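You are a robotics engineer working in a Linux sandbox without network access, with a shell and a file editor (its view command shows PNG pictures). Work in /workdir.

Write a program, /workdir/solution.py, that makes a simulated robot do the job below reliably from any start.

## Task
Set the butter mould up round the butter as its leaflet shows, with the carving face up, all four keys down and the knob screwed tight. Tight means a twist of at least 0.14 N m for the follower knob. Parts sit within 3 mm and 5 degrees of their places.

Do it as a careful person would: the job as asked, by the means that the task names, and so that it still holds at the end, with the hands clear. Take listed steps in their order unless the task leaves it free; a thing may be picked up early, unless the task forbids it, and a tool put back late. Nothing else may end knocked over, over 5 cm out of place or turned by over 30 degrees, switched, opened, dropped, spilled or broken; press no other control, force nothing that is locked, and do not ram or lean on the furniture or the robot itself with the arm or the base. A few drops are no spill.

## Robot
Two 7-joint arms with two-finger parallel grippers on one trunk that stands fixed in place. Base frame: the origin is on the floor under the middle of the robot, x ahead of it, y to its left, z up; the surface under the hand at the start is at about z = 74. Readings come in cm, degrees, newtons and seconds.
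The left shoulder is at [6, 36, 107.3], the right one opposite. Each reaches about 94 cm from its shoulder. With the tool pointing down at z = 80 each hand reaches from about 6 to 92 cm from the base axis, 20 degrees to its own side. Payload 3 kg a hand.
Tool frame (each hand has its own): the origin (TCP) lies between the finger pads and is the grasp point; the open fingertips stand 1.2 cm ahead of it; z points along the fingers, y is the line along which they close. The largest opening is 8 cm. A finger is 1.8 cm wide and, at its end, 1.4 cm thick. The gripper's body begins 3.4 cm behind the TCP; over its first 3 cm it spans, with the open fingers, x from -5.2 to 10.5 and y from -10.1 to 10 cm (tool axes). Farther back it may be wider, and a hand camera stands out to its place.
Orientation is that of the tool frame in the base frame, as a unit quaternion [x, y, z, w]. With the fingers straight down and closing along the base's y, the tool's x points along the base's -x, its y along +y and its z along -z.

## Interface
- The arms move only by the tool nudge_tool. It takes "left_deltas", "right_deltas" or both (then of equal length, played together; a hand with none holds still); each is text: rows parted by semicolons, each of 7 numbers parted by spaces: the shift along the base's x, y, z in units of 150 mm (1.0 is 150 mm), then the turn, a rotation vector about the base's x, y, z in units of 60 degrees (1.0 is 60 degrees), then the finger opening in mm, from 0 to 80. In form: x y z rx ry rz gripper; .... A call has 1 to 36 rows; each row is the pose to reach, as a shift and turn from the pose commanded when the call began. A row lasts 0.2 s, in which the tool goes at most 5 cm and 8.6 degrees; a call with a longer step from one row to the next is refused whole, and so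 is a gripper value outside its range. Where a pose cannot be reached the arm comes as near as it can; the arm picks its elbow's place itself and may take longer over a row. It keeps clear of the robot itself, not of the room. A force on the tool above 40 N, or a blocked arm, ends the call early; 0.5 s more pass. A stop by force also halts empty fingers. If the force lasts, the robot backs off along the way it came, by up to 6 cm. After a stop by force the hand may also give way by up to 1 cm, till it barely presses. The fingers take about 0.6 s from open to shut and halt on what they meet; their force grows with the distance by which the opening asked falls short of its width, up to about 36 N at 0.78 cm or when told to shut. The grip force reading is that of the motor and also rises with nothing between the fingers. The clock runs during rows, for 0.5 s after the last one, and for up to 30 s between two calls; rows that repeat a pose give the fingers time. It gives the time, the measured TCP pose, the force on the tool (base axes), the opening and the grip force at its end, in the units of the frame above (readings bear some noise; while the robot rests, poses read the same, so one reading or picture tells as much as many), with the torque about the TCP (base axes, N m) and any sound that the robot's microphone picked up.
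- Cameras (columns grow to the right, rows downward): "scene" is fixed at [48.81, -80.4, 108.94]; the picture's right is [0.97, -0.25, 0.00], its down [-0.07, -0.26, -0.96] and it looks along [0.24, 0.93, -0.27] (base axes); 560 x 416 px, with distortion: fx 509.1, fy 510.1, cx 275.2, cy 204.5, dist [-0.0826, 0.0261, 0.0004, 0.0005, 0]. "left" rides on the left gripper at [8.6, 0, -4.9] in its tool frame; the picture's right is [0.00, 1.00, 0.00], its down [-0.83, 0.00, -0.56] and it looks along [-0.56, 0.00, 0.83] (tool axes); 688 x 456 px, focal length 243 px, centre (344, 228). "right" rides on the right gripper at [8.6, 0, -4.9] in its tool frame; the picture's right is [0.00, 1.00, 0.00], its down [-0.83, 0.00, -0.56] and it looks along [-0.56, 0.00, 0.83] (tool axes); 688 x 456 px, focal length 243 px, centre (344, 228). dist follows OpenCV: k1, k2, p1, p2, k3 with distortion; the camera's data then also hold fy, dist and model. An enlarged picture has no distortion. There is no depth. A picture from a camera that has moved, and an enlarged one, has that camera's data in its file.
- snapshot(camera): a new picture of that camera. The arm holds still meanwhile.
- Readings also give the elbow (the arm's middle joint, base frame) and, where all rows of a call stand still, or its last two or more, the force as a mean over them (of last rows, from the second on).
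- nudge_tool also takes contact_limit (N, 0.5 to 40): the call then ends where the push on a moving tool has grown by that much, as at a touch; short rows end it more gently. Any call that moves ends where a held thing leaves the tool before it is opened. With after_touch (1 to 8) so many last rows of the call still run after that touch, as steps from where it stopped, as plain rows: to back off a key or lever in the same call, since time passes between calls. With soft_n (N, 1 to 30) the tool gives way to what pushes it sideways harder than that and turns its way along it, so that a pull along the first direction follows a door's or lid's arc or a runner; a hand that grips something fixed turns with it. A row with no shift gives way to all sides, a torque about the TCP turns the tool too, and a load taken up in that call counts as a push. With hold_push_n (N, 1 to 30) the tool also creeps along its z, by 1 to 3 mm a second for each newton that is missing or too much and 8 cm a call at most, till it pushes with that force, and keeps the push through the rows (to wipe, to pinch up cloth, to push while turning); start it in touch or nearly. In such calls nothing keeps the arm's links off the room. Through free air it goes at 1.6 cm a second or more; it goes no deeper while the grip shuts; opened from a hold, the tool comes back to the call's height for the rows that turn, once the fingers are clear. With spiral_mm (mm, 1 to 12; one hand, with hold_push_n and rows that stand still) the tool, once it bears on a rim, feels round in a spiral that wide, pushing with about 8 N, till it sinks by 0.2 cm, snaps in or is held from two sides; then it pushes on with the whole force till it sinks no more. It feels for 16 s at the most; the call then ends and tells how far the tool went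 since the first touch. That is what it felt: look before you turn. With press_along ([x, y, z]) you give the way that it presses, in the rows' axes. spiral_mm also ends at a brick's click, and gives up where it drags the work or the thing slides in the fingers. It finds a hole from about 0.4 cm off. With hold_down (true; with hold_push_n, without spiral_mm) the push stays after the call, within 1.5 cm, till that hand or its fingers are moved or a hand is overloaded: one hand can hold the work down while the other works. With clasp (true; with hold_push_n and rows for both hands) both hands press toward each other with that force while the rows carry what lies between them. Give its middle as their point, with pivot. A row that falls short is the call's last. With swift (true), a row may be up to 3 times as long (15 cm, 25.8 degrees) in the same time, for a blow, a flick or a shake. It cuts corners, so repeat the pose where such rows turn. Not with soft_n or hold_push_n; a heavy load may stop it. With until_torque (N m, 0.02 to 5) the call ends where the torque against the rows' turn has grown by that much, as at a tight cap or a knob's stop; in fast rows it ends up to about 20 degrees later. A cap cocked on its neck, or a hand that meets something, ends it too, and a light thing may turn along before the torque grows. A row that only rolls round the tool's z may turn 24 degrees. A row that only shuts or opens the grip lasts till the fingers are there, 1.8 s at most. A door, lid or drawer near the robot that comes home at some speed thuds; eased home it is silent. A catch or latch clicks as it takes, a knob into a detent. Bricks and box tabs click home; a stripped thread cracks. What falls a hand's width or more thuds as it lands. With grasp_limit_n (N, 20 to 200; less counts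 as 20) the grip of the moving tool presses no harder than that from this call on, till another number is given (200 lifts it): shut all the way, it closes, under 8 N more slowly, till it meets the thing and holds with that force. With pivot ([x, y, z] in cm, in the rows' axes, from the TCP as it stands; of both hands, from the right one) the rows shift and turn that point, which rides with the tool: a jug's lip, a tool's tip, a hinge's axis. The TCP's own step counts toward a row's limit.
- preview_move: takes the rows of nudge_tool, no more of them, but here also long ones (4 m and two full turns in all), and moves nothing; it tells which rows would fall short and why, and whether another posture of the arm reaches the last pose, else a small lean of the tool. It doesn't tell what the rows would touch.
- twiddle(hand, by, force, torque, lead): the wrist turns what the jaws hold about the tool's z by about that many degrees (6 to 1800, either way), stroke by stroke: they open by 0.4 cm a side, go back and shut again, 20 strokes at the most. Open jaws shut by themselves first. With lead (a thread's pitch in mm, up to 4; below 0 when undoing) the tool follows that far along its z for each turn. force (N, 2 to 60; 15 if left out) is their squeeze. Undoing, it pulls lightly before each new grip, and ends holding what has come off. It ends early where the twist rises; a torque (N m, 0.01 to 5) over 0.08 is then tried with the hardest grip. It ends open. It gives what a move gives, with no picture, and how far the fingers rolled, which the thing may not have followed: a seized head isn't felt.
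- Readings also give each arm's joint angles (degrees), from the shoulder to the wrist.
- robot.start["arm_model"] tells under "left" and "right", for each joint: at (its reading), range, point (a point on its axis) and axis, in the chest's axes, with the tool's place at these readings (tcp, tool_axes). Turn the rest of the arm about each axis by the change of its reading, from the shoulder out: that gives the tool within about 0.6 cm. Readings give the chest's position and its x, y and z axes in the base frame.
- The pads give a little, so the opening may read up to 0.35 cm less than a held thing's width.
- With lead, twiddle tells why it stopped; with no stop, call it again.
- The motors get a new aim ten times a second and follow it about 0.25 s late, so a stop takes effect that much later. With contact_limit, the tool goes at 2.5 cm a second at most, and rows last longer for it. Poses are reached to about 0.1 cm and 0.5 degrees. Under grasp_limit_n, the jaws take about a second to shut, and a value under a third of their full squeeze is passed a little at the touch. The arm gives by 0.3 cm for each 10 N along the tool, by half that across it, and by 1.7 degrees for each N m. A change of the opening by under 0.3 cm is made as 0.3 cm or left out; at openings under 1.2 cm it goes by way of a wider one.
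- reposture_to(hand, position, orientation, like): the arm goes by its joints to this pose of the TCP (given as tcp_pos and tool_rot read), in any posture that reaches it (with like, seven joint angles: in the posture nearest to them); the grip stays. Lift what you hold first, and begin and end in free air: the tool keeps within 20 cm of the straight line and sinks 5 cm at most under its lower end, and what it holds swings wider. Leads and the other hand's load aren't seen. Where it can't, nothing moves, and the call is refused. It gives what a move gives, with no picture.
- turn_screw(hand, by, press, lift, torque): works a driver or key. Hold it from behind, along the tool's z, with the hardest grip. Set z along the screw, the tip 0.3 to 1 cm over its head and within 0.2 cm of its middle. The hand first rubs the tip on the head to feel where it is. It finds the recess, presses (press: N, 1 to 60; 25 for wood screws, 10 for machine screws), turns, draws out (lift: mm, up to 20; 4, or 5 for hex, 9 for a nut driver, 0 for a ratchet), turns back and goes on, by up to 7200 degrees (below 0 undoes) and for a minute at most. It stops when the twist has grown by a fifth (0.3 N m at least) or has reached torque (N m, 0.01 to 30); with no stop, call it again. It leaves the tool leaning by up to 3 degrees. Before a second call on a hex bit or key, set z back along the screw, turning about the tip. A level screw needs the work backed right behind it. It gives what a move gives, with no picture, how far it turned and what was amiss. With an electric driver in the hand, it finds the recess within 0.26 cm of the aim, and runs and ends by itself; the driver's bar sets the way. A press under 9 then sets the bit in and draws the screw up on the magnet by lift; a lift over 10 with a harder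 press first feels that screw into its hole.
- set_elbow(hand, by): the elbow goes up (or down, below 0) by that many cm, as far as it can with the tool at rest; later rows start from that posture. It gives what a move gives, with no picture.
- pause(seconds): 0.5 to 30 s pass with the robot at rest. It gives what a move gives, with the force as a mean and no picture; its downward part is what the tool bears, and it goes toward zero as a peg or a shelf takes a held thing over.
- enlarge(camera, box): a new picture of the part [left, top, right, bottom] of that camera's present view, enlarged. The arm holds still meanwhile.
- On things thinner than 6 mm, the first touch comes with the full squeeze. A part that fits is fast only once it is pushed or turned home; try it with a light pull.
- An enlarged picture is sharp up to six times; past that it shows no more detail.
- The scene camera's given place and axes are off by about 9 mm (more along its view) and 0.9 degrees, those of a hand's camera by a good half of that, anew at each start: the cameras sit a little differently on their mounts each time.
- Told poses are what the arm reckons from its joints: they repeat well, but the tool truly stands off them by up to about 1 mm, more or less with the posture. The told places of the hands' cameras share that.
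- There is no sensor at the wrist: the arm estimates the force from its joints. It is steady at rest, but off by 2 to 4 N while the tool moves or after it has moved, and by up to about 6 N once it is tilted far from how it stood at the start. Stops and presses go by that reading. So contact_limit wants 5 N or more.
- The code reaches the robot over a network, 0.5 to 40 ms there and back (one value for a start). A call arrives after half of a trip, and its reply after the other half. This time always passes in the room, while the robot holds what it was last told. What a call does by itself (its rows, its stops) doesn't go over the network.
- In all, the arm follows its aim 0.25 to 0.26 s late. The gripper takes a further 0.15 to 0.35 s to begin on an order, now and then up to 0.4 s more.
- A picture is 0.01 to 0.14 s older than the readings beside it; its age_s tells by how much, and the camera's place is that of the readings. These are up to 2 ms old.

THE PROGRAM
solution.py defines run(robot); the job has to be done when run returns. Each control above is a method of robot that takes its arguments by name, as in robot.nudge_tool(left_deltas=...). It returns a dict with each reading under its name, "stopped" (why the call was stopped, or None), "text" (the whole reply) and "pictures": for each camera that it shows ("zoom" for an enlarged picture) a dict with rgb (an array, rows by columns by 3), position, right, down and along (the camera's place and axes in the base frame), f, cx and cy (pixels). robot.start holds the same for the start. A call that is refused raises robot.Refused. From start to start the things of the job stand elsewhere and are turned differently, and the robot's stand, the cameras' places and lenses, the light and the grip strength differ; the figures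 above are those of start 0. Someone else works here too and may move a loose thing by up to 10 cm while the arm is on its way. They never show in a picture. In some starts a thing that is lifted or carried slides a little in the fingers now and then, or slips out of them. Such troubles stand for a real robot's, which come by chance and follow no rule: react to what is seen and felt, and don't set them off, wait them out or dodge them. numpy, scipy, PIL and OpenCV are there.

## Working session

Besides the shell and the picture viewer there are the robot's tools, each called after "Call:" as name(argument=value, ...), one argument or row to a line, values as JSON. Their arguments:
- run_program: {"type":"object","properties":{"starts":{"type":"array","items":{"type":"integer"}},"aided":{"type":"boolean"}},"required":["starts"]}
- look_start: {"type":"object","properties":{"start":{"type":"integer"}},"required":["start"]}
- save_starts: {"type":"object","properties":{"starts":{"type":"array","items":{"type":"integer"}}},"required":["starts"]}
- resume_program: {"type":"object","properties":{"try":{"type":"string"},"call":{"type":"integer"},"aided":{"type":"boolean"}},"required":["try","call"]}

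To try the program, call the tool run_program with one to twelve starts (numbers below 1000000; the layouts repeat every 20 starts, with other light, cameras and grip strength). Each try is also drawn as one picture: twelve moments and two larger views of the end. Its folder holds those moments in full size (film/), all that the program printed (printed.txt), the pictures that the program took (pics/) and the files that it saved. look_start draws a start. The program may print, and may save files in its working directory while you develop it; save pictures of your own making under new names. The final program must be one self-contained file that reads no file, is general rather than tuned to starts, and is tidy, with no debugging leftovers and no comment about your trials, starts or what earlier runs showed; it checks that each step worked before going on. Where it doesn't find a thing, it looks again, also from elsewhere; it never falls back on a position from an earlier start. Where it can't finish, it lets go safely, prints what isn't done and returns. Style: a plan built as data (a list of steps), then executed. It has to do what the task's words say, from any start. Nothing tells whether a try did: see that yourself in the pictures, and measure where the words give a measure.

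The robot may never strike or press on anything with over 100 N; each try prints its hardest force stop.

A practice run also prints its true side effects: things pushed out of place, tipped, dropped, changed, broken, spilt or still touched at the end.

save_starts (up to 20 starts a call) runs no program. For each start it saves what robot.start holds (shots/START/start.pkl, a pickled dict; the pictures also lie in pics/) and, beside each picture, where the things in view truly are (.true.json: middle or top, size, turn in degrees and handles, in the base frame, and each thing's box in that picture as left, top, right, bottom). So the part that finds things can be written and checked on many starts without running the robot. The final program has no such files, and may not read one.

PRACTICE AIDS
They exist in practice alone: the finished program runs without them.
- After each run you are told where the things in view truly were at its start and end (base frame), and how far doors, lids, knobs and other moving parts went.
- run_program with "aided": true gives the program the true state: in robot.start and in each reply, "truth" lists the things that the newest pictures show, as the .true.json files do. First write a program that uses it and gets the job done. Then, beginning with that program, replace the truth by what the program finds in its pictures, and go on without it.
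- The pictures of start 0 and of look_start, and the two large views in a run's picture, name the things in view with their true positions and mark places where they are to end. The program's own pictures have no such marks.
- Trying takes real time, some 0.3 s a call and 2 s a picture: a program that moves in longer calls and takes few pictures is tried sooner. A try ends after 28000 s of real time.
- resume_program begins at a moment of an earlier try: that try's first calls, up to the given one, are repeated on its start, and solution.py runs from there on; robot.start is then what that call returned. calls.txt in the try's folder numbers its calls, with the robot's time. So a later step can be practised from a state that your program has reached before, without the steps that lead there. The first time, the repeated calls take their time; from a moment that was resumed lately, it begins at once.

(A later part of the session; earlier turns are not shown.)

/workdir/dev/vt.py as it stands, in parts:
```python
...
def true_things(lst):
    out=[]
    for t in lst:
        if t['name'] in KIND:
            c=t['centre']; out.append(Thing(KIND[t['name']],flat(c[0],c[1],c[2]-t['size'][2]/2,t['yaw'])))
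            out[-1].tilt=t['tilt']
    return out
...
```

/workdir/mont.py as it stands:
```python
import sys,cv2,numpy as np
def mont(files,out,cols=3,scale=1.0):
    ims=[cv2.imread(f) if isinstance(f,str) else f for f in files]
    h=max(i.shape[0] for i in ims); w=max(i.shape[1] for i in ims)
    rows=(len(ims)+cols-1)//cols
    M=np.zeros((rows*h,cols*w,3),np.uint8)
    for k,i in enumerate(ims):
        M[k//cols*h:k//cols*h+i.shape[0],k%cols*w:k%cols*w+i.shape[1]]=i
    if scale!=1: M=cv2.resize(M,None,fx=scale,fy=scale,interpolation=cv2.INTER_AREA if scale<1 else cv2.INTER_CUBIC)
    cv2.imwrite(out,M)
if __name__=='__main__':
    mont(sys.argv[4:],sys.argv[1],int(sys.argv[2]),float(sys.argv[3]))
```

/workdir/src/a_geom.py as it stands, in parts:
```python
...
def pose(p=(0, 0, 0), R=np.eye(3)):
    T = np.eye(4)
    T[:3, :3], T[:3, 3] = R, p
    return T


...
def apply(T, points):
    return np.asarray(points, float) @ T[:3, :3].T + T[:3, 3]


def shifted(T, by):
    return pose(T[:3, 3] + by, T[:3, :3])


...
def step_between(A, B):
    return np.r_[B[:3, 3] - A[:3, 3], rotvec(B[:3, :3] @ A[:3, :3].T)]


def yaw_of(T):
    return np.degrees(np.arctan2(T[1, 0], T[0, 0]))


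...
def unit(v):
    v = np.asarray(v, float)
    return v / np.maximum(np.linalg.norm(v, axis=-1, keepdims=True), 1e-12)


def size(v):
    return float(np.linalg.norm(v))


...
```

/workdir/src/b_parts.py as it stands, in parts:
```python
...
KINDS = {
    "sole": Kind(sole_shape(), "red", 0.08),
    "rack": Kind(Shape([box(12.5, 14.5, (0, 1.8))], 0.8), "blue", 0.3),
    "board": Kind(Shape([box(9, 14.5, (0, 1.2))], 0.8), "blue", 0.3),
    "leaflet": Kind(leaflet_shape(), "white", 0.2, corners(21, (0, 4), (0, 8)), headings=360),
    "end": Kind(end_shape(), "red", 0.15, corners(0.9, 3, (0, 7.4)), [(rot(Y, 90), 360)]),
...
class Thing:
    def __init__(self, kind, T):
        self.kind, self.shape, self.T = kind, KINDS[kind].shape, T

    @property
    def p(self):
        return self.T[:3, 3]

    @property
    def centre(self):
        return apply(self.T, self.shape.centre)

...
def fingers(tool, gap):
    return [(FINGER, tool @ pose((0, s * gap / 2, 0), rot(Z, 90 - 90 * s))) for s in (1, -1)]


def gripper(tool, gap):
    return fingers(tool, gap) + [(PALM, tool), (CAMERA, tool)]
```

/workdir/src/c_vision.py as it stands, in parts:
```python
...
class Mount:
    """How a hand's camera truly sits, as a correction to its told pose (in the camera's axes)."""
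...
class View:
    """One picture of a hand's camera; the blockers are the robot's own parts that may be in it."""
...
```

View /workdir/start0/pics/000_scene.png

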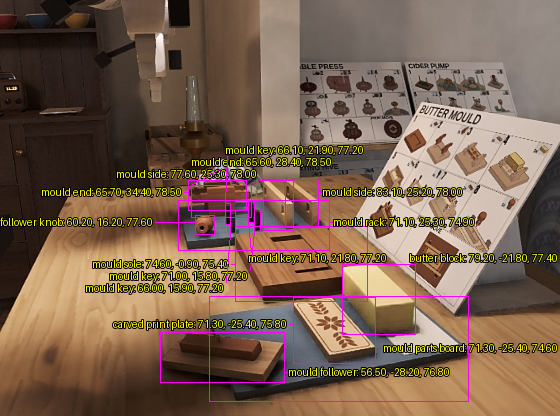

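View /workdir/v/a0.png

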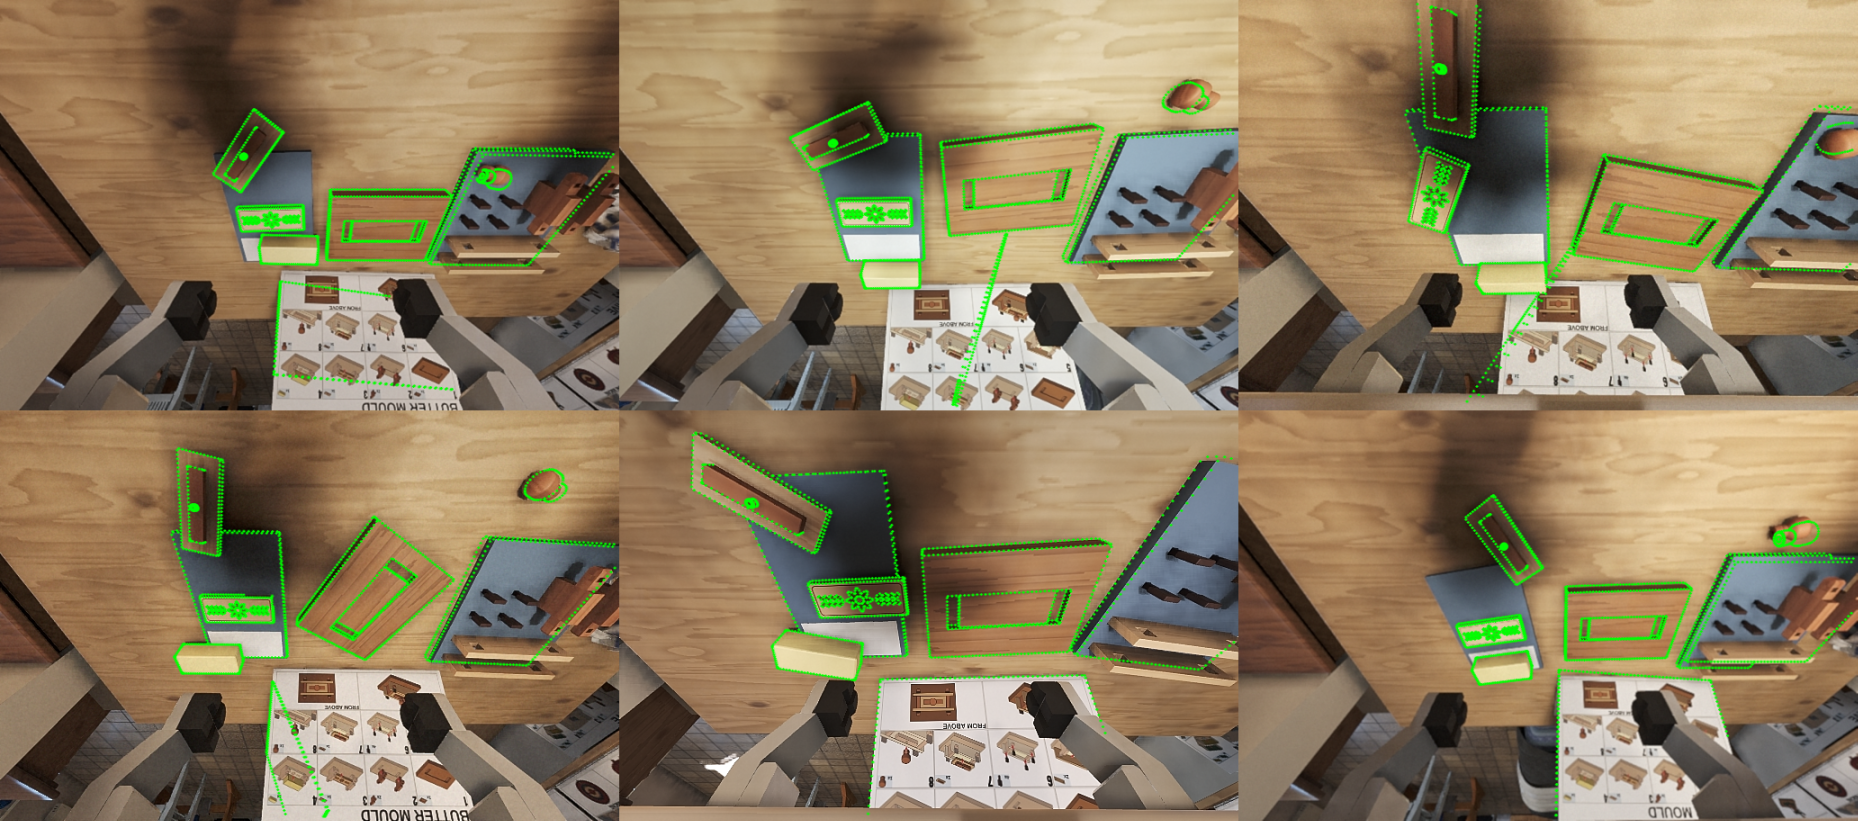

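```bash
cd /workdir && cat tab.py && python3 - <<'E'
import pickle,numpy as np
TR=pickle.load(open('truths.pkl','rb'))
for t in TR[0]: print(t)
d=pickle.load(open('shots/0/start.pkl','rb'))
print(d.keys())
import pprint; pprint.pprint(d['arm_model'],width=200)
print(d['text'])
E
tail -n 30 runs/006_start0/printed.txt | cut -c1-400
```

```text
import json,pickle
T={}
for s in range(20):
    th=[]
    for c in ['scene','left','right']:
        for t in json.load(open(f'shots/{s}/pics/000_{c}.true.json'))['things']:
            if not any(u['name']==t['name'] and u['centre']==t['centre'] for u in th): th.append(t)
    T[s]=th
names=sorted({t['name'] for s in T for t in T[s]})
for n in names:
    print('==',n)
    for s in T:
        for t in T[s]:
            if t['name']==n and (n not in('mould key','mould end','mould side') or s<3): print(s,t['centre'],t.get('size'),t.get('yaw'),t.get('tilt'),t.get('foot_top_z'),{k:v for k,v in t.items() if k not in('name','centre','size','yaw','tilt','foot_top_z','box')} or '')
for s in range(20):
    d=pickle.load(open(f'shots/{s}/start.pkl','rb'))
    print(s,d['left_tcp_pos'],d['right_tcp_pos'],d['chest position'],d['pictures']['scene']['position'],d['pictures']['left']['f'],d['pictures']['right']['f'])
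pickle.dump(T,open('truths.pkl','wb'))
{'name': 'mould sole', 'centre': [74.6, -0.9, 75.4], 'size': [24.0, 18.4, 2.8], 'yaw': -90.0, 'tilt': 0, 'foot_top_z': [74.0, 76.8], 'box': [235, 226, 367, 301]}
{'name': 'mould end', 'centre': [65.7, 34.4, 78.5], 'size': [1.8, 13.2, 7.4], 'yaw': -91.0, 'tilt': 0, 'foot_top_z': [74.8, 82.2], 'box': [188, 180, 246, 210]}
{'name': 'mould side', 'centre': [77.6, 25.3, 78.0], 'size': [21.6, 1.4, 6.4], 'yaw': -91.0, 'tilt': 0, 'foot_top_z': [74.8, 81.2], 'box': [263, 180, 293, 230]}
{'name': 'mould end', 'centre': [65.6, 28.4, 78.5], 'size': [1.8, 13.2, 7.4], 'yaw': -91.0, 'tilt': 0, 'foot_top_z': [74.8, 82.2], 'box': [191, 185, 251, 217]}
{'name': 'mould side', 'centre': [83.1, 25.2, 78.0], 'size': [21.6, 1.4, 6.4], 'yaw': -91.0, 'tilt': 0, 'foot_top_z': [74.8, 81.2], 'box': [285, 179, 318, 227]}
{'name': 'mould key', 'centre': [71.1, 21.8, 77.2], 'size': [2.2, 0.8, 5.6], 'yaw': -91.0, 'tilt': 0, 'foot_top_z': [74.4, 80.0], 'box': [248, 201, 254, 222]}
{'name': 'mould key', 'centre': [71.0, 15.8, 77.2], 'size': [2.2, 0.8, 5.6], 'yaw': -91.0, 'tilt': 0, 'foot_top_z': [74.4, 80.0], 'box': [254, 209, 260, 231]}
{'name': 'mould key', 'centre': [66.1, 21.9, 77.2], 'size': [2.2, 0.8, 5.6], 'yaw': -91.0, 'tilt': 0, 'foot_top_z': [74.4, 80.0], 'box': [225, 203, 230, 224]}
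{'name': 'mould key', 'centre': [66.0, 15.9, 77.2], 'size': [2.2, 0.8, 5.6], 'yaw': -91.0, 'tilt': 0, 'foot_top_z': [74.4, 80.0], 'box': [230, 210, 235, 233]}
{'name': 'carved print plate', 'centre': [71.3, -25.4, 75.8], 'size': [13.8, 5.8, 1.2], 'yaw': -89.0, 'tilt': 0, 'foot_top_z': [75.2, 76.4], 'box': [293, 297, 375, 363]}
{'name': 'butter block', 'centre': [79.2, -21.8, 77.4], 'size': [13.0, 5.4, 4.2], 'yaw': -93.0, 'tilt': 0, 'foot_top_z': [75.3, 79.5], 'box': [342, 264, 415, 334]}
{'name': 'mould follower', 'centre': [56.5, -28.2, 76.8], 'size': [13.7, 5.8, 3.3], 'yaw': -39.0, 'tilt': 10, 'foot_top_z': [74.0, 79.6], 'box': [160, 332, 284, 382]}
{'name': 'follower knob', 'centre': [60.2, 16.2, 77.6], 'size': [3.6, 3.6, 4.4], 'yaw': 74.0, 'tilt': 95, 'foot_top_z': [75.6, 79.6], 'box': [195, 215, 214, 234]}
{'name': 'mould rack', 'centre': [71.1, 25.3, 74.9], 'size': [25.0, 29.0, 1.8], 'yaw': -91.0, 'tilt': 0, 'foot_top_z': [74.0, 75.8], 'box': [178, 200, 329, 250]}
{'name': 'mould parts board', 'centre': [71.3, -25.4, 74.6], 'size': [18.0, 29.0, 1.3], 'yaw': -89.0, 'tilt': 0, 'foot_top_z': [74.0, 75.3], 'box': [209, 296, 468, 401]}
dict_keys(['stopped', 'text', 't', 'left_tcp_pos', 'left_tool_rot', 'left_ft_force', 'left_wrist_torque', 'left_finger_gap', 'left_grip_force', 'left_joint angles', 'left_elbow', 'right_tcp_pos', 'right_tool_rot', 'right_ft_force', 'right_wrist_torque', 'right_finger_gap', 'right_grip_force', 'right_joint angles', 'right_elbow', 'chest position', 'chest axes', 'pictures', 'arm_model'])
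{'left': {'at': [10.03, -7.57, 6.69, 133.3, 1.12, 54.26, 16.06],
          'axis': [[0.0, 0.0, -1.0], [0.1742, 0.9847, 0.0], [0.1297, -0.0229, -0.9913], [0.2867, 0.9579, 0.0153], [-0.7797, 0.224, 0.5847], [0.2757, 0.9612, -0.0006], [0.0008, 0.0004, 1.0]],
          'point': [[6.0, 36.0, 0.0], [6.0, 36.0, 0.0], [1.9, 36.73, 31.32], [9.73, 34.36, 32.4], [44.27, 24.28, 16.64], [44.27, 24.28, 16.64], [52.72, 21.85, 5.94]],
          'range': [[-164.0, 164.0], [-99.0, 99.0], [-164.0, 164.0], [6.0, 174.0], [-164.0, 164.0], [-33.0, 179.0], [-209.0, 119.0]],
          'slides': [False, False, False, False, False, False, False],
          'tcp': [52.71, 21.85, -4.06],
          'tool_axes': [[-1.0, -0.001, 0.0008], [-0.001, 1.0, -0.0004], [-0.0008, -0.0004, -1.0]]},
 'right': {'at': [16.34, -11.61, 5.84, 129.41, 1.36, 62.14, 21.45],
           'axis': [[0.0, 0.0, 1.0], [-0.2813, 0.9596, 0.0], [-0.1932, -0.0566, 0.9795], [-0.3755, 0.9266, -0.0205], [0.823, 0.3232, -0.4671], [-0.3654, 0.9309, 0.0004], [0.0001, 0.0005, -1.0]],
           'point': [[6.0, -36.0, 0.0], [6.0, -36.0, 0.0], [-0.1, -37.79, 30.95], [7.37, -34.72, 32.61], [42.49, -20.72, 21.96], [42.49, -20.72, 21.96], [50.69, -17.5, 11.26]],
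           'range': [[-164.0, 164.0], [-99.0, 99.0], [-164.0, 164.0], [6.0, 174.0], [-164.0, 164.0], [-33.0, 179.0], [-209.0, 119.0]],
           'slides': [False, False, False, False, False, False, False],
           'tcp': [50.69, -17.5, 1.26],
           'tool_axes': [[-1.0, 0.0003, -0.0001], [0.0003, 1.0, 0.0005], [0.0001, 0.0005, -1.0]]}}
t: 0.0
left_tcp_pos: [52.71, 21.83, 103.23]
left_tool_rot: [0.0, 1.0, 0.0, 0.0]
left_ft_force: [0.0, 0.0, 0.0]
left_wrist_torque: [0.0, 0.0, 0.0]
left_finger_gap: 7.99
left_grip_force: 0.0
left_joint angles: [10.0, -7.6, 6.7, 133.3, 1.1, 54.3, 16.1]
left_elbow: [9.73, 34.39, 139.69]
right_tcp_pos: [50.66, -17.51, 108.54]
right_tool_rot: [0.0, 1.0, 0.0, 0.0]
right_ft_force: [0.0, 0.0, 0.0]
right_wrist_torque: [0.0, 0.0, 0.0]
right_finger_gap: 7.99
right_grip_force: 0.1
right_joint angles: [16.3, -11.6, 5.8, 129.4, 1.4, 62.1, 21.4]
right_elbow: [7.41, -34.7, 139.9]
chest position: [0.01, 0.01, 107.3]
chest axes: [[1.0, -0.0002, 0.0], [0.0002, 1.0, 0.0], [0.0, 0.0, 1.0]]
left t 59.6 at [50.01 11.98 95.03] err [ 0.01 -0.02  0.03] [ 0.09 -0.07 -0.18] F [0.0, -0.1, -2.6] T [0.03, 0.07, -0.21] gap 1.76 36.2 stop None []
left t 63.2 at [65.62 28.34 93.05] err [ 0.02 -0.06  0.05] [-0.   -0.46 -0.38] F [-0.6, -0.2, -1.8] T [-0.09, -0.03, -0.1] gap 1.76 36.5 stop None []
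left t 64.4 at [65.52 28.39 83.42] err [-0.08 -0.01 -0.08] [-0.11  0.   -0.  ] F [-0.3, -0.1, -0.6] T [-0.03, -0.04, -0.12] gap 1.76 36.4 stop None []
left t 65.8 at [65.57 28.44 81.32] err [-0.03  0.04  0.02] [ 0.    0.11 -0.  ] F [0.4, -0.3, -1.6] T [0.02, 0.08, -0.1] gap 1.76 35.8 stop None []
left t 67.3 at [65.59 28.44 81.31] err [ 0.02  0.   -0.01] [0.12 0.34 0.34] F [0.5, -0.8, -1.4] T [0.05, 0.1, -0.1] gap 3.56 0.2 stop None []
left t 68.5 at [65.56 28.43 93.04] err [-0.04  0.03  0.04] [0. 0. 0.] F [0.2, 0.7, -1.3] T [0.1, -0.01, -0.1] gap 3.56 0.1 stop None []
left t 71.5 at [77.61 25.28 91.98] err [ 0.01 -0.02 -0.02] [ 0.08  0.08 -0.13] F [-0.9, -0.8, -1.9] T [0.13, -0.07, -0.05] gap 3.56 0.1 stop None []
left t 76.4 at [77.68 25.3  81.  ] err [0.08 0.   0.  ] [0.08 0.08 0.03] F [-0.2, -0.1, -1.1] T [0.04, -0.15, -0.05] gap 3.56 0.1 stop None []
left t 77.9 at [77.68 25.31 81.  ] err [0.   0.01 0.  ] [ 0.08 -0.08  0.16] F [-0.2, 0.1, -1.1] T [-0.01, -0.13, -0.01] gap 1.39 35.3 stop None []
left t 79.4 at [77.58 25.3  92.98] err [-0.02  0.   -0.02] [-0.    0.   -0.08] F [0.9, -0.1, -1.3] T [0.13, 0.04, -0.02] gap 1.39 35.6 stop None []
left t 82.7 at [49.93 12.04 94.96] err [-0.07  0.04 -0.04] [ 0.   -0.11 -0.11] F [1.4, 0.5, -2.9] T [0.01, 0.11, -0.18] gap 1.39 36.1 stop None []
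left t 84.9 at [50.03 11.96 95.02] err [ 0.03 -0.04  0.02] [-0.02 -0.11  0.51] F [-0.4, -0.4, -2.9] T [0.16, -0.08, -0.2] gap 1.39 36.1 stop None []
left t 88.2 at [77.6  25.27 93.01] err [ 0.   -0.03  0.01] [-0.24  0.08  0.35] F [-0.1, 0.1, -2.5] T [0.05, -0.13, -0.12] gap 1.39 36.5 stop None []
left t 89.5 at [77.58 25.32 83.41] err [-0.02  0.02 -0.09] [ 0.16 -0.   -0.  ] F [-0.6, 0.0, -2.7] T [-0.13, -0.05, 0.03] gap 1.39 36.0 stop None []
left t 91.0 at [77.58 25.37 81.04] err [-0.02  0.07  0.04] [0. 0. 0.] F [0.1, 0.4, -1.3] T [-0.07, -0.04, 0.01] gap 1.39 35.9 stop None []
left t 92.6 at [77.59 25.36 81.05] err [ 0.01 -0.01  0.01] [-0.08 -0.08 -0.24] F [0.4, 0.2, 0.0] T [-0.05, 0.01, 0.02] gap 3.58 0.0 stop None []
left t 93.7 at [77.57 25.26 93.07] err [-0.03 -0.04  0.07] [0. 0. 0.] F [1.0, 0.7, -2.7] T [-0.06, 0.12, -0.02] gap 3.58 0.1 stop None []
left t 96.9 at [54.99 34.97 99.95] err [-0.01 -0.03 -0.05] [-0.23 -0.11  0.34] F [0.8, 0.5, -1.5] T [-0.06, 0.07, 0.01] gap 3.58 0.0 stop None []
right t 100.2 at [74.58 -0.89 89.99] err [-0.02  0.01 -0.01] [-0.34 -0.11  0.  ] F [0.8, 1.8, -1.6] T [-0.28, -0.13, -0.01] gap 5.0 0.0 stop None []
right t 101.5 at [74.61 -0.96 78.91] err [ 0.01 -0.06 -0.09] [0.23 0.   0.11] F [-0.1, 1.3, -1.4] T [-0.2, -0.19, 0.21] gap 5.0 0.0 stop None []
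right t 102.9 at [74.65 -0.85 77.75] err [0.05 0.05 0.75] [ 0.11 -0.11 -0.23] F [-0.5, 0.3, -0.5] T [-0.14, -0.32, 0.18] gap 5.0 0.1 stop stopped in row 1 (right hand): the force on the tool changed by as much as was asked; the commanded pose now lies on the row's line, as far along as the tool got ["stopped in row 1 (right hand): the force on the tool changed by as much as was asked; the commande
right t 104.7 at [72.14 -0.91 77.73] err [ 0.49 -0.06 -0.02] [-0.12 -0.69  0.11] F [11.6, 0.1, 11.1] T [-0.3, 0.07, 0.33] gap 5.0 0.0 stop None []
[{'name': 'mould sole', 'centre': [74.2, -0.9, 75.4], 'size': [24.0, 18.4, 2.8], 'yaw': -90.0, 'tilt': 0, 'foot_top_z': [74.0, 76.8]}]
right t 106.4 at [69.14 -0.79 77.75] err [0.   0.12 0.02] [ 0.11 -0.    0.  ] F [12.9, 1.0, 11.1] T [-0.21, 0.01, 0.12] gap 5.0 0.3 stop None []
[{'name': 'mould sole', 'centre': [71.3, -0.8, 75.4], 'size': [24.0, 18.4, 2.8], 'yaw': -90.0, 'tilt': 0, 'foot_top_z': [74.0, 76.8]}]
right t 108.2 at [65.94 -0.85 77.76] err [-0.2  -0.06  0.01] [-0.11  0.34 -0.12] F [6.7, 1.6, 12.6] T [-0.37, 0.15, 0.08] gap 5.0 0.1 stop None []
[{'name': 'mould sole', 'centre': [68.0, -0.8, 75.4], 'size': [24.0, 18.4, 2.8], 'yaw': -90.0, 'tilt': 0, 'foot_top_z': [74.0, 76.8]}]
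right t 109.9 at [62.84 -0.79 77.73] err [-0.1   0.06 -0.03] [ 0.    0.11 -0.  ] F [4.0, 1.6, 11.0] T [-0.19, -0.05, 0.2] gap 4.99 0.2 stop None []
[{'name': 'mould sole', 'centre': [64.9, -0.7, 75.4], 'size': [24.0, 18.4, 2.8], 'yaw': -90.0, 'tilt': 0, 'foot_top_z': [74.0, 76.8]}]
right t 111.3 at [62.59 -0.85 91.89] err [-0.25 -0.06 -0.84] [0.12 0.23 0.  ] F [0.5, -0.5, -0.1] T [0.0, -0.09, 0.18] gap 5.0 0.1 stop None []
```

```bash
cd /workdir && cat > dev/lay.py <<'E'
exec(open('/workdir/dev/vt.py').read())
for s in range(20):
    tt=true_things(TR[s]); g=lambda k:[t for t in tt if t.kind==k]
    so=g('sole')[0]
    L=np.array([6,36]);R=np.array([6,-36])
    keys=[(so.T@k)[:2,3] for k in PLACES['key']]
    f=lambda t:'(%.0f,%.0f,%4.0f,t%2d)'%(t.p[0],t.p[1],yaw_of(t.T),t.tilt)
    lf=[t for t in TR[s] if t['name']=='mould leaflet']
    print('%2d'%s,'sole',f(so),'Lkey %.0f Rkey %.0f Lc %.0f Rc %.0f'%(max(size(k-L) for k in keys),max(size(k-R) for k in keys),size(so.p[:2]-L),size(so.p[:2]-R)),'rack',f(g('rack')[0]),'board',f(g('board')[0]),'but',f(g('butter')[0]),'%.0f'%size(g('butter')[0].p[:2]-R),'pl',f(g('plate')[0]),'fo',f(g('follower')[0]),'kn',f(g('knob')[0]), lf[0]['centre'][:2] if lf else None)
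print({t['name'] for s in TR for t in TR[s]})
E
python3 dev/lay.py
```

```text
 0 sole (75,-1, -90,t 0) Lkey 86 Rkey 85 Lc 78 Rc 77 rack (71,25, -91,t 0) board (71,-25, -89,t 0) but (79,-22, -93,t 0) 75 pl (71,-25, -89,t 0) fo (56,-28, -39,t10) kn (60,16,  74,t95) None
 1 sole (66,-6,  96,t 0) Lkey 82 Rkey 74 Lc 73 Rc 67 rack (71,23, -87,t 0) board (71,-31, -90,t 0) but (88,-30, -90,t14) 83 pl (71,-31, -90,t 0) fo (57,-35, 110,t 0) kn (51,17, 152,t95) None
 2 sole (74,-0,-100,t 0) Lkey 84 Rkey 86 Lc 77 Rc 77 rack (72,28, -92,t 0) board (71,-28, -88,t 0) but (88,-25,  91,t16) 83 pl (69,-36, -27,t 0) fo (52,-30, -11,t 6) kn (60,19, -74,t95) None
 3 sole (64,-6, 147,t 0) Lkey 80 Rkey 74 Lc 72 Rc 65 rack (68,24, -93,t 0) board (66,-32, -91,t 0) but (78,-40, -90,t 0) 72 pl (66,-32, -91,t 0) fo (48,-35, 168,t 6) kn (45,16, 127,t75) None
 4 sole (69,-0, -86,t 0) Lkey 81 Rkey 80 Lc 73 Rc 72 rack (67,29, -99,t 0) board (66,-26, -88,t 0) but (78,-30,  77,t 0) 72 pl (68,-22,  93,t 0) fo (54,-31,-122,t 0) kn (50,34,-153,t77) None
 5 sole (72,-8, -88,t 0) Lkey 88 Rkey 79 Lc 79 Rc 72 rack (71,22, -90,t 0) board (73,-36, -81,t 0) but (83,-35, -81,t 0) 77 pl (73,-36, -81,t 0) fo (54,-31,  34,t 6) kn (52,17,-127,t75) None
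 6 sole (70,5, -85,t 0) Lkey 80 Rkey 84 Lc 71 Rc 76 rack (66,33, -87,t 0) board (66,-21, -93,t 0) but (83,-27,  88,t14) 77 pl (66,-21, -93,t 0) fo (48,-19, -60,t 8) kn (47,31, -29,t77) None
 7 sole (79,-6, -13,t 0) Lkey 93 Rkey 89 Lc 84 Rc 79 rack (76,22, -89,t 0) board (76,-31, -89,t 0) but (87,-34, 119,t 0) 81 pl (75,-34, -83,t 0) fo (59,-30,  41,t 7) kn (63,17,  86,t95) None
 8 sole (68,-2, -87,t 0) Lkey 81 Rkey 79 Lc 72 Rc 71 rack (66,26, -92,t 0) board (67,-28, -85,t 0) but (79,-29,  94,t 0) 73 pl (68,-36,  80,t 0) fo (52,-30,-115,t12) kn (46,25,-160,t76) NoneTraceback (most recent call last):
  File "/workdir/dev/lay.py", line 9, in <module>
    print('%2d'%s,'sole',f(so),'Lkey %.0f Rkey %.0f Lc %.0f Rc %.0f'%(max(size(k-L) for k in keys),max(size(k-R) for k in keys),size(so.p[:2]-L),size(so.p[:2]-R)),'rack',f(g('rack')[0]),'board',f(g('board')[0]),'but',f(g('butter')[0]),'%.0f'%size(g('butter')[0].p[:2]-R),'pl',f(g('plate')[0]),'fo',f(g('follower')[0]),'kn',f(g('knob')[0]), lf[0]['centre'][:2] if lf else None)
                                                                                                                                                                            ~~~~~~~~~^^^
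IndexError: list index out of range
```

```bash
cd /workdir && sed -i "s/f=lambda t:'(%.0f/f=lambda t:'-' if t is None else '(%.0f/; s/g=lambda k:\[t for t in tt if t.kind==k\]/g=lambda k:[t for t in tt if t.kind==k] or [None]/" dev/lay.py && python3 dev/lay.py | tail -n 12; python3 - <<'E'
import pickle
TR=pickle.load(open('/workdir/truths.pkl','rb'))
for s in TR:
    for t in TR[s]:
        if 'mould' not in t['name'] and t['name'] not in('butter block','carved print plate','follower knob') or t['name']=='mould leaflet': print(s,t['name'],t['centre'],t['size'],t['yaw'])
E
```

```text
 9 sole (77,-3, -91,t 0) Lkey 89 Rkey 86 Lc 81 Rc 78 rack - board (76,-27, -92,t 0) but (88,-20,  -8,t 0) 83 pl (77,-34,-102,t 0) fo (59,-25,  54,t 8) kn (65,25, -79,t95) None
10 sole (77,10, -99,t 0) Lkey 82 Rkey 93 Lc 75 Rc 84 rack (73,39, -97,t 0) board (72,-17, -88,t 0) but (86,-18,-179,t 0) 82 pl (68,-22,  98,t 0) fo (54,-14, -60,t 8) kn (60,32,-148,t95) None
11 sole (75,-16,  -2,t 0) Lkey 95 Rkey 81 Lc 86 Rc 72 rack (77,16, -99,t 0) board - but (88,-36,  45,t 0) 83 pl (76,-36, -90,t 0) fo (58,-41,  55,t 7) kn (58,10, 152,t77) None
12 sole (73,0,   8,t 0) Lkey 85 Rkey 85 Lc 76 Rc 76 rack - board (76,-26, -90,t 0) but (88,-33, -74,t 0) 82 pl (76,-32, 113,t 0) fo (59,-23,-103,t11) kn (54,23, -40,t75) None
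13 sole (63,7,  -3,t 0) Lkey 73 Rkey 81 Lc 64 Rc 72 rack (66,34, -86,t 0) board (66,-21, -90,t 0) but (81,-23, 160,t 9) 77 pl (67,-26,  92,t 0) fo (53,-18, -41,t 0) kn (45,22,-156,t75) None
14 sole (77,-4, -88,t 0) Lkey 90 Rkey 85 Lc 82 Rc 78 rack (77,30, -89,t 0) board (78,-30, -84,t 0) but (90,-32, -41,t 0) 84 pl (78,-30, -84,t 0) fo (65,-26, -10,t 0) kn (59,21,-134,t180) None
15 sole (72,-2,  -4,t 0) Lkey 86 Rkey 83 Lc 76 Rc 74 rack (67,26, -93,t 0) board (66,-27, -93,t 0) but (82,-37,  37,t18) 76 pl (66,-27, -93,t 0) fo (51,-26,-115,t12) kn (47,26,  79,t75) None
16 sole (72,-6, -82,t 0) Lkey 87 Rkey 80 Lc 79 Rc 73 rack (72,22, -92,t 0) board (71,-31, -90,t 0) but (84,-40, -92,t10) 78 pl (69,-28,  82,t 0) fo (55,-34,  71,t12) kn (61,16, -92,t 0) [101.2, -9.2]
17 sole (68,-10, -95,t 0) Lkey 85 Rkey 75 Lc 77 Rc 67 rack (67,19, -92,t 0) board (66,-36, -90,t 0) but (66,-30,-156,t 0) 61 pl (64,-46, 118,t 8) fo (51,-33,-113,t13) kn (54,16, -89,t95) None
18 sole (68,0,-169,t 0) Lkey 80 Rkey 81 Lc 71 Rc 72 rack (67,27, -91,t 0) board (67,-25, -91,t 0) but (76,-33,  97,t 0) 70 pl (67,-25, -91,t 0) fo (48,-24,-166,t 6) kn (55,24,-173,t95) None
19 sole (66,1, 176,t 0) Lkey 79 Rkey 80 Lc 69 Rc 71 rack (68,27, -93,t 0) board (68,-25, -92,t 0) but (77,-21,  87,t 0) 72 pl (69,-28,  80,t 0) fo (55,-20, -94,t 0) kn (48,23, 131,t75) [95.8, 0.5]
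{'butter block', 'mould leaflet', 'mould end', 'striped shirt', 'follower knob', 'mould sole', 'mould parts board', 'mould follower', 'mould key', 'mould rack', 'carved print plate', 'mould side'}Traceback (most recent call last):
  File "<stdin>", line 5, in <module>
KeyError: 'size'
```

```bash
cd /workdir && cat > src/d_arm.py <<'E'


# ---------------------------------------------------------------- the arms

DOWN = np.diag([-1.0, 1.0, -1.0])
LENS = pose((8.6, 0, -4.9), rot(Y, -34) @ rot(Z, 90))
UPPER_ARM, FOREARM, FOREARM_DROOP, WRIST_BACK, WRIST_ASIDE = 32.66, 39.28, 12.1, 20.7, 8.8
ROW_UNITS = np.repeat([15.0, 60.0], 3)


class Trouble(Exception):
    """Something did not go as planned."""


def square_to(v, axis):
    return unit(v - (v @ axis) * axis)


def lean_and_yaw(T):
    """The tool's orientation as a yaw of the downward tool and then a lean (a rotation vector)."""
    lean = unit(np.cross(-Z, T[:3, 2])) * np.degrees(np.arccos(np.clip(-T[2, 2], -1, 1)))
    return lean, yaw_of(rot(lean, -1.0) @ T[:3, :3] @ DOWN)


def tool_at(p, yaw=0.0, lean=(0, 0, 0)):
    return pose(p, rot(lean, 1.0) @ rot(Z, yaw) @ DOWN)


def backed(T, by):
    return shifted(T, -by * T[:3, 2])


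class Hand:
    def __init__(self, robot, name, readings):
        self.robot, self.name, self.readings = robot, name, readings
        self.side = 1 if name == "left" else -1
        chest = pose(readings["chest position"], np.transpose(readings["chest axes"]))
        self.shoulder = apply(chest, readings["arm_model"][name]["point"][0])
        self.aim, self.opening = self.tool, min(self.gap, 8.0)
        self.mount = Mount()
        self.held, self.hold = None, None

    @property
    def tool(self):
        return pose(self.readings[self.name + "_tcp_pos"], Rotation.from_quat(self.readings[self.name + "_tool_rot"]).as_matrix())

    @property
    def gap(self):
        return self.readings[self.name + "_finger_gap"]

    @property
    def force(self):
        return np.array(self.readings[self.name + "_ft_force"])

    def posture(self, T):
        """With the elbow up: the wrist's distance from the shoulder, its bend, and the last joint's angle."""
        z = T[:3, 2]
        flange = T[:3, 3] - WRIST_BACK * z - self.shoulder
        back = square_to(-flange, z)
        for _ in range(3):
            wrist = flange + WRIST_ASIDE * back
            stretch = size(wrist)
            dip = np.arccos(min(1.0, (FOREARM ** 2 + stretch ** 2 - UPPER_ARM ** 2) / (2 * FOREARM * stretch)))
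            dip += np.radians(FOREARM_DROOP)
            forearm = np.cos(dip) * wrist / stretch - np.sin(dip) * square_to(Z, wrist / stretch)
            back = square_to(-forearm, z)
        twist = self.side * np.degrees(np.arctan2(back @ T[:3, 1], back @ T[:3, 0]))
        return stretch, np.degrees(np.arccos(forearm @ z)), (twist + 225) % 360 - 225

    def reaches(self, T, spare=0.0):
        stretch, bend, twist = self.posture(T)
        return 30 < stretch < 71.2 - spare and 22 < bend < 150 and -188 < twist < 98

    def take_in(self, reply):
        self.readings.update(reply)
        if self.held:
            self.held.move_to(self.tool @ self.hold)
        return reply

    def follow(self, poses, **options):
        """Goes through the poses, one a row; returns why it was stopped, or None."""
        while poses:
            count = 1
            while count < min(len(poses), 36) and size(step_between(self.aim, poses[count])[3:]) < 170:
                count += 1
            rows = [np.r_[step_between(self.aim, T) / ROW_UNITS, 10 * self.opening] for T in poses[:count]]
            text = "; ".join(" ".join(f"{v:.5f}" for v in row) for row in rows)
            stopped = self.take_in(self.robot.nudge_tool(**{self.name + "_deltas": text}, **options))["stopped"]
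            self.aim = self.tool if stopped else poses[count - 1]
            if stopped:
                return stopped
            poses = poses[count:]
        return None

    def way(self, A, B, pace=4.0):
        """Poses from A to B along a straight line, turning the way that the last joint allows."""
        (lean_a, yaw_a), (lean_b, yaw_b) = lean_and_yaw(A), lean_and_yaw(B)
        twist = self.side * (self.posture(B)[2] - self.posture(A)[2])
        turn = yaw_b - yaw_a + 360 * round((twist - yaw_b + yaw_a) / 360)
        count = int(max(size(B[:3, 3] - A[:3, 3]) / pace, (abs(turn) + size(lean_b - lean_a)) / min(8.0, 5 * pace))) + 1
        return [tool_at(A[:3, 3] + u * (B[:3, 3] - A[:3, 3]), yaw_a + u * turn, lean_a + u * (lean_b - lean_a))
                for u in np.arange(1, count + 1) / count]

    def feel(self, T, limit=8.0, pace=0.5, **options):
        """Goes straight toward T and stops at a touch; returns whether it touched something."""
        return self.follow(self.way(self.aim, T, pace), contact_limit=limit, **options) is not None

    def go(self, *stations, pace=4.0):
        """Goes through free air by way of the stations."""
        for _ in range(3):
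            legs = zip((self.aim,) + stations, stations)
            stopped = self.follow([T for A, B in legs for T in self.way(A, B, pace)])
            if stopped:
                raise Trouble(f"the {self.name} hand {stopped}")
            miss = step_between(self.tool, stations[-1])
            if size(miss[:3]) < 0.2 and size(miss[3:]) < 1.0:
                return
            self.aim, stations = self.tool, stations[-1:]
        raise Trouble(f"the {self.name} hand did not get where it was sent")

    def grip(self, opening, **options):
        self.opening = float(np.clip(opening, 0, 8))
        self.follow([self.aim], **options)

    def view(self, other, points=None):
        """A picture of this hand's camera: enlarged round the points, if any are given."""
        blockers = fingers(self.tool, self.gap) + gripper(other.tool, other.gap)
        if points is not None:
            wide = self.readings["pictures_at_start"][self.name]
            q = apply(inv(self.tool @ LENS), points)
            pixels = q[:, :2] / np.maximum(q[:, 2:], 0.1) * wide["f"] + [wide["cx"], wide["cy"]]
            frame = np.array(np.shape(wide["rgb"])[1::-1])
            low, high = np.clip(pixels.min(0) - 20, 0, frame), np.clip(pixels.max(0) + 20, 0, frame)
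            share = max(0.25, ((high - low) / frame).max())
            if share < 0.8:
                corner = np.clip((low + high - share * frame) / 2, 0, (1 - share) * frame)
                window = [int(v) for v in np.r_[corner, corner + share * frame]]
                return View(self.robot.enlarge(camera=self.name, box=window)["pictures"]["zoom"], self.mount, blockers)
        return View(self.robot.snapshot(camera=self.name)["pictures"][self.name], self.mount, blockers)


def viewpoint(target, distance, heading, slant, roll):
    """The tool pose whose camera sees the target from that far, slanting toward the heading, clear of the fingers."""
    R = rot(Z, heading) @ rot(Y, -slant) @ rot(Z, 90 + roll) @ rot(X, 180) @ rot(Z, 0)
    return pose(target - distance * R[:, 2], R @ rot(X, -12)) @ inv(LENS)
E
python3 - <<'E'
import re
s=open('/workdir/src/b_parts.py').read()
s=s.replace('''        self.kind, self.shape, self.T = kind, KINDS[kind].shape, T
''','''        self.kind, self.shape, self.T = kind, KINDS[kind].shape, T
        self.riders = []

    def move_to(self, T):
        """The riders, which are the parts that sit in this thing, go along."""
        for rider in self.riders:
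            rider.T = T @ inv(self.T) @ rider.T
        self.T = T
''')
open('/workdir/src/b_parts.py','w').write(s)
s=open('/workdir/src/d_arm.py').read()
s=s.replace('self.readings["pictures_at_start"][self.name]','self.robot.start["pictures"][self.name]')
open('/workdir/src/d_arm.py','w').write(s)
E
cat > /tmp/t.py <<'E'
exec(open('/workdir/dev/vt.py').read())
class R: pass
for s in (0,9):
    d=pickle.load(open(f'/workdir/shots/{s}/start.pkl','rb')); r=R(); r.start=d
    for n in('left','right'):
        h=Hand(r,n,dict(d)); print(h.posture(h.tool), d[n+'_joint angles'],h.shoulder)
        v=View(d['pictures'][n],Mount(),[]); print(step_between(h.tool@LENS,v.told))
for roll in(0,90,180):
    T=viewpoint(np.array([70,0,74.]),30,0,22,roll); print(T[:3,3],lean_and_yaw(T),apply(inv(T@LENS),[70,0,74]))
E
python3 /tmp/t.py
```

```text
(43.31750261543326, np.float64(54.21239932657374), np.float64(16.891509870196813)) [10.0, -7.6, 6.7, 133.3, 1.1, 54.3, 16.1] [  6.017  36.009 107.3  ]
[-0.02   0.05  -0.01   0.082 -0.208  0.088]
(45.210730521207296, np.float64(62.131739302783444), np.float64(22.482018090099842)) [16.3, -11.6, 5.8, 129.4, 1.4, 62.1, 21.4] [  6.003 -35.991 107.3  ]
[-0.07  -0.04   0.02   0.093 -0.254  0.023]
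(35.47312996921348, np.float64(46.99265690898919), np.float64(-47.362157526980866)) [-48.4, -15.5, 1.0, 148.5, 0.4, 47.0, -47.6] [  6.007  36.009 107.31 ]
[ 0.     0.03  -0.03  -0.035 -0.183 -0.011]
(49.27054139092011, np.float64(58.594914250937926), np.float64(13.335521021519241)) [8.9, 0.7, 4.5, 120.8, -0.1, 58.6, 13.4] [  5.993 -35.991 107.31 ]
[-0.11  -0.04   0.013 -0.077 -0.199  0.018]
[67.362 -0.    96.916] (array([ 0.,  0., -0.]), np.float64(-2.2343033126875484e-14)) [ 0.    -6.237 29.344]
[61.671  6.138 94.616] (array([-22.527, -20.887,   0.   ]), np.float64(85.67236499218944)) [ 0.    -6.237 29.344]
[55.979  0.    92.317] (array([ -0., -44.,   0.]), np.float64(179.99999999999997)) [ 0.    -6.237 29.344]
```

```bash
cd /workdir && cat > dev/mk.sh <<'E'
#!/bin/bash
# usage: dev/mk.sh 'a-d' extra.py...   builds solution.py
cd /workdir; r=$1; shift
cat src/[$r]_*.py "$@" > solution.py
python3 -m py_compile solution.py && wc -l solution.py
E
chmod +x dev/mk.sh
cat > dev/x0.py <<'E'

import pickle
np.set_printoptions(precision=2,suppress=True,linewidth=170)
KIND={'mould sole':'sole','mould end':'end','mould side':'side','mould key':'key','carved print plate':'plate','butter block':'butter','mould follower':'follower','follower knob':'knob','mould rack':'rack','mould parts board':'board','mould leaflet':'leaflet'}
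LOG=[]
def hands(robot):
    rd=dict(robot.start); return Hand(robot,'left',rd),Hand(robot,'right',rd)
def keep(v,h,o,tag):
    LOG.append(dict(tag=tag,hand=h.name,told=v.told,f=v.f,middle=v.middle,rgb=v.rgb,tool=h.tool,gap=h.gap,otool=o.tool,ogap=o.gap)); return v
def save(): pickle.dump(LOG,open('log.pkl','wb'))
def truth(robot,cam,kind):
    return [t for t in robot.snapshot(camera=cam)['truth'] if KIND.get(t['name'])==kind]
def say(h,tag=''):
    r=h.readings; n=h.name
    print(tag,n,'t',r['t'],'at',h.tool[:3,3],'miss',step_between(h.aim,h.tool),'F',r[n+'_ft_force'],'T',r[n+'_wrist_torque'],'gap',h.gap,r[n+'_grip_force'],'J',r[n+'_joint angles'],np.array(h.posture(h.tool)),[l for l in r['text'].split('\n') if not l.startswith(('left_','right_','t:','chest','left joints','right joints'))])
E
cat > dev/x1.py <<'E'
def run(robot):
    L,R=hands(robot)
    so=[t for t in robot.start['truth'] if t['name']=='mould sole'][0]['centre']; so=np.array([so[0],so[1],76.8])
    for h,o in((L,R),(R,L)):
        h.go(viewpoint(np.array([66,27*h.side,74.]),46,0,10,0)); say(h)
    for h,o in((L,R),(R,L)):
        keep(h.view(o),h,o,'over')
    for h,o in((L,R),(R,L)):
        d=so-h.shoulder; head=np.degrees(np.arctan2(d[1],d[0]))
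        for roll in(0,90,180):
            T=viewpoint(so,28,head,22,-roll*h.side); print(h.reaches(T),h.posture(T))
            try: h.go(T)
            except Trouble as e: print(e)
            say(h); keep(h.view(o),h,o,'cal')
        h.go(viewpoint(np.array([66,40*h.side,74.]),46,0,10,0))
    save()
E
dev/mk.sh a-d dev/x0.py dev/x1.py
```

```text
793 solution.py
```

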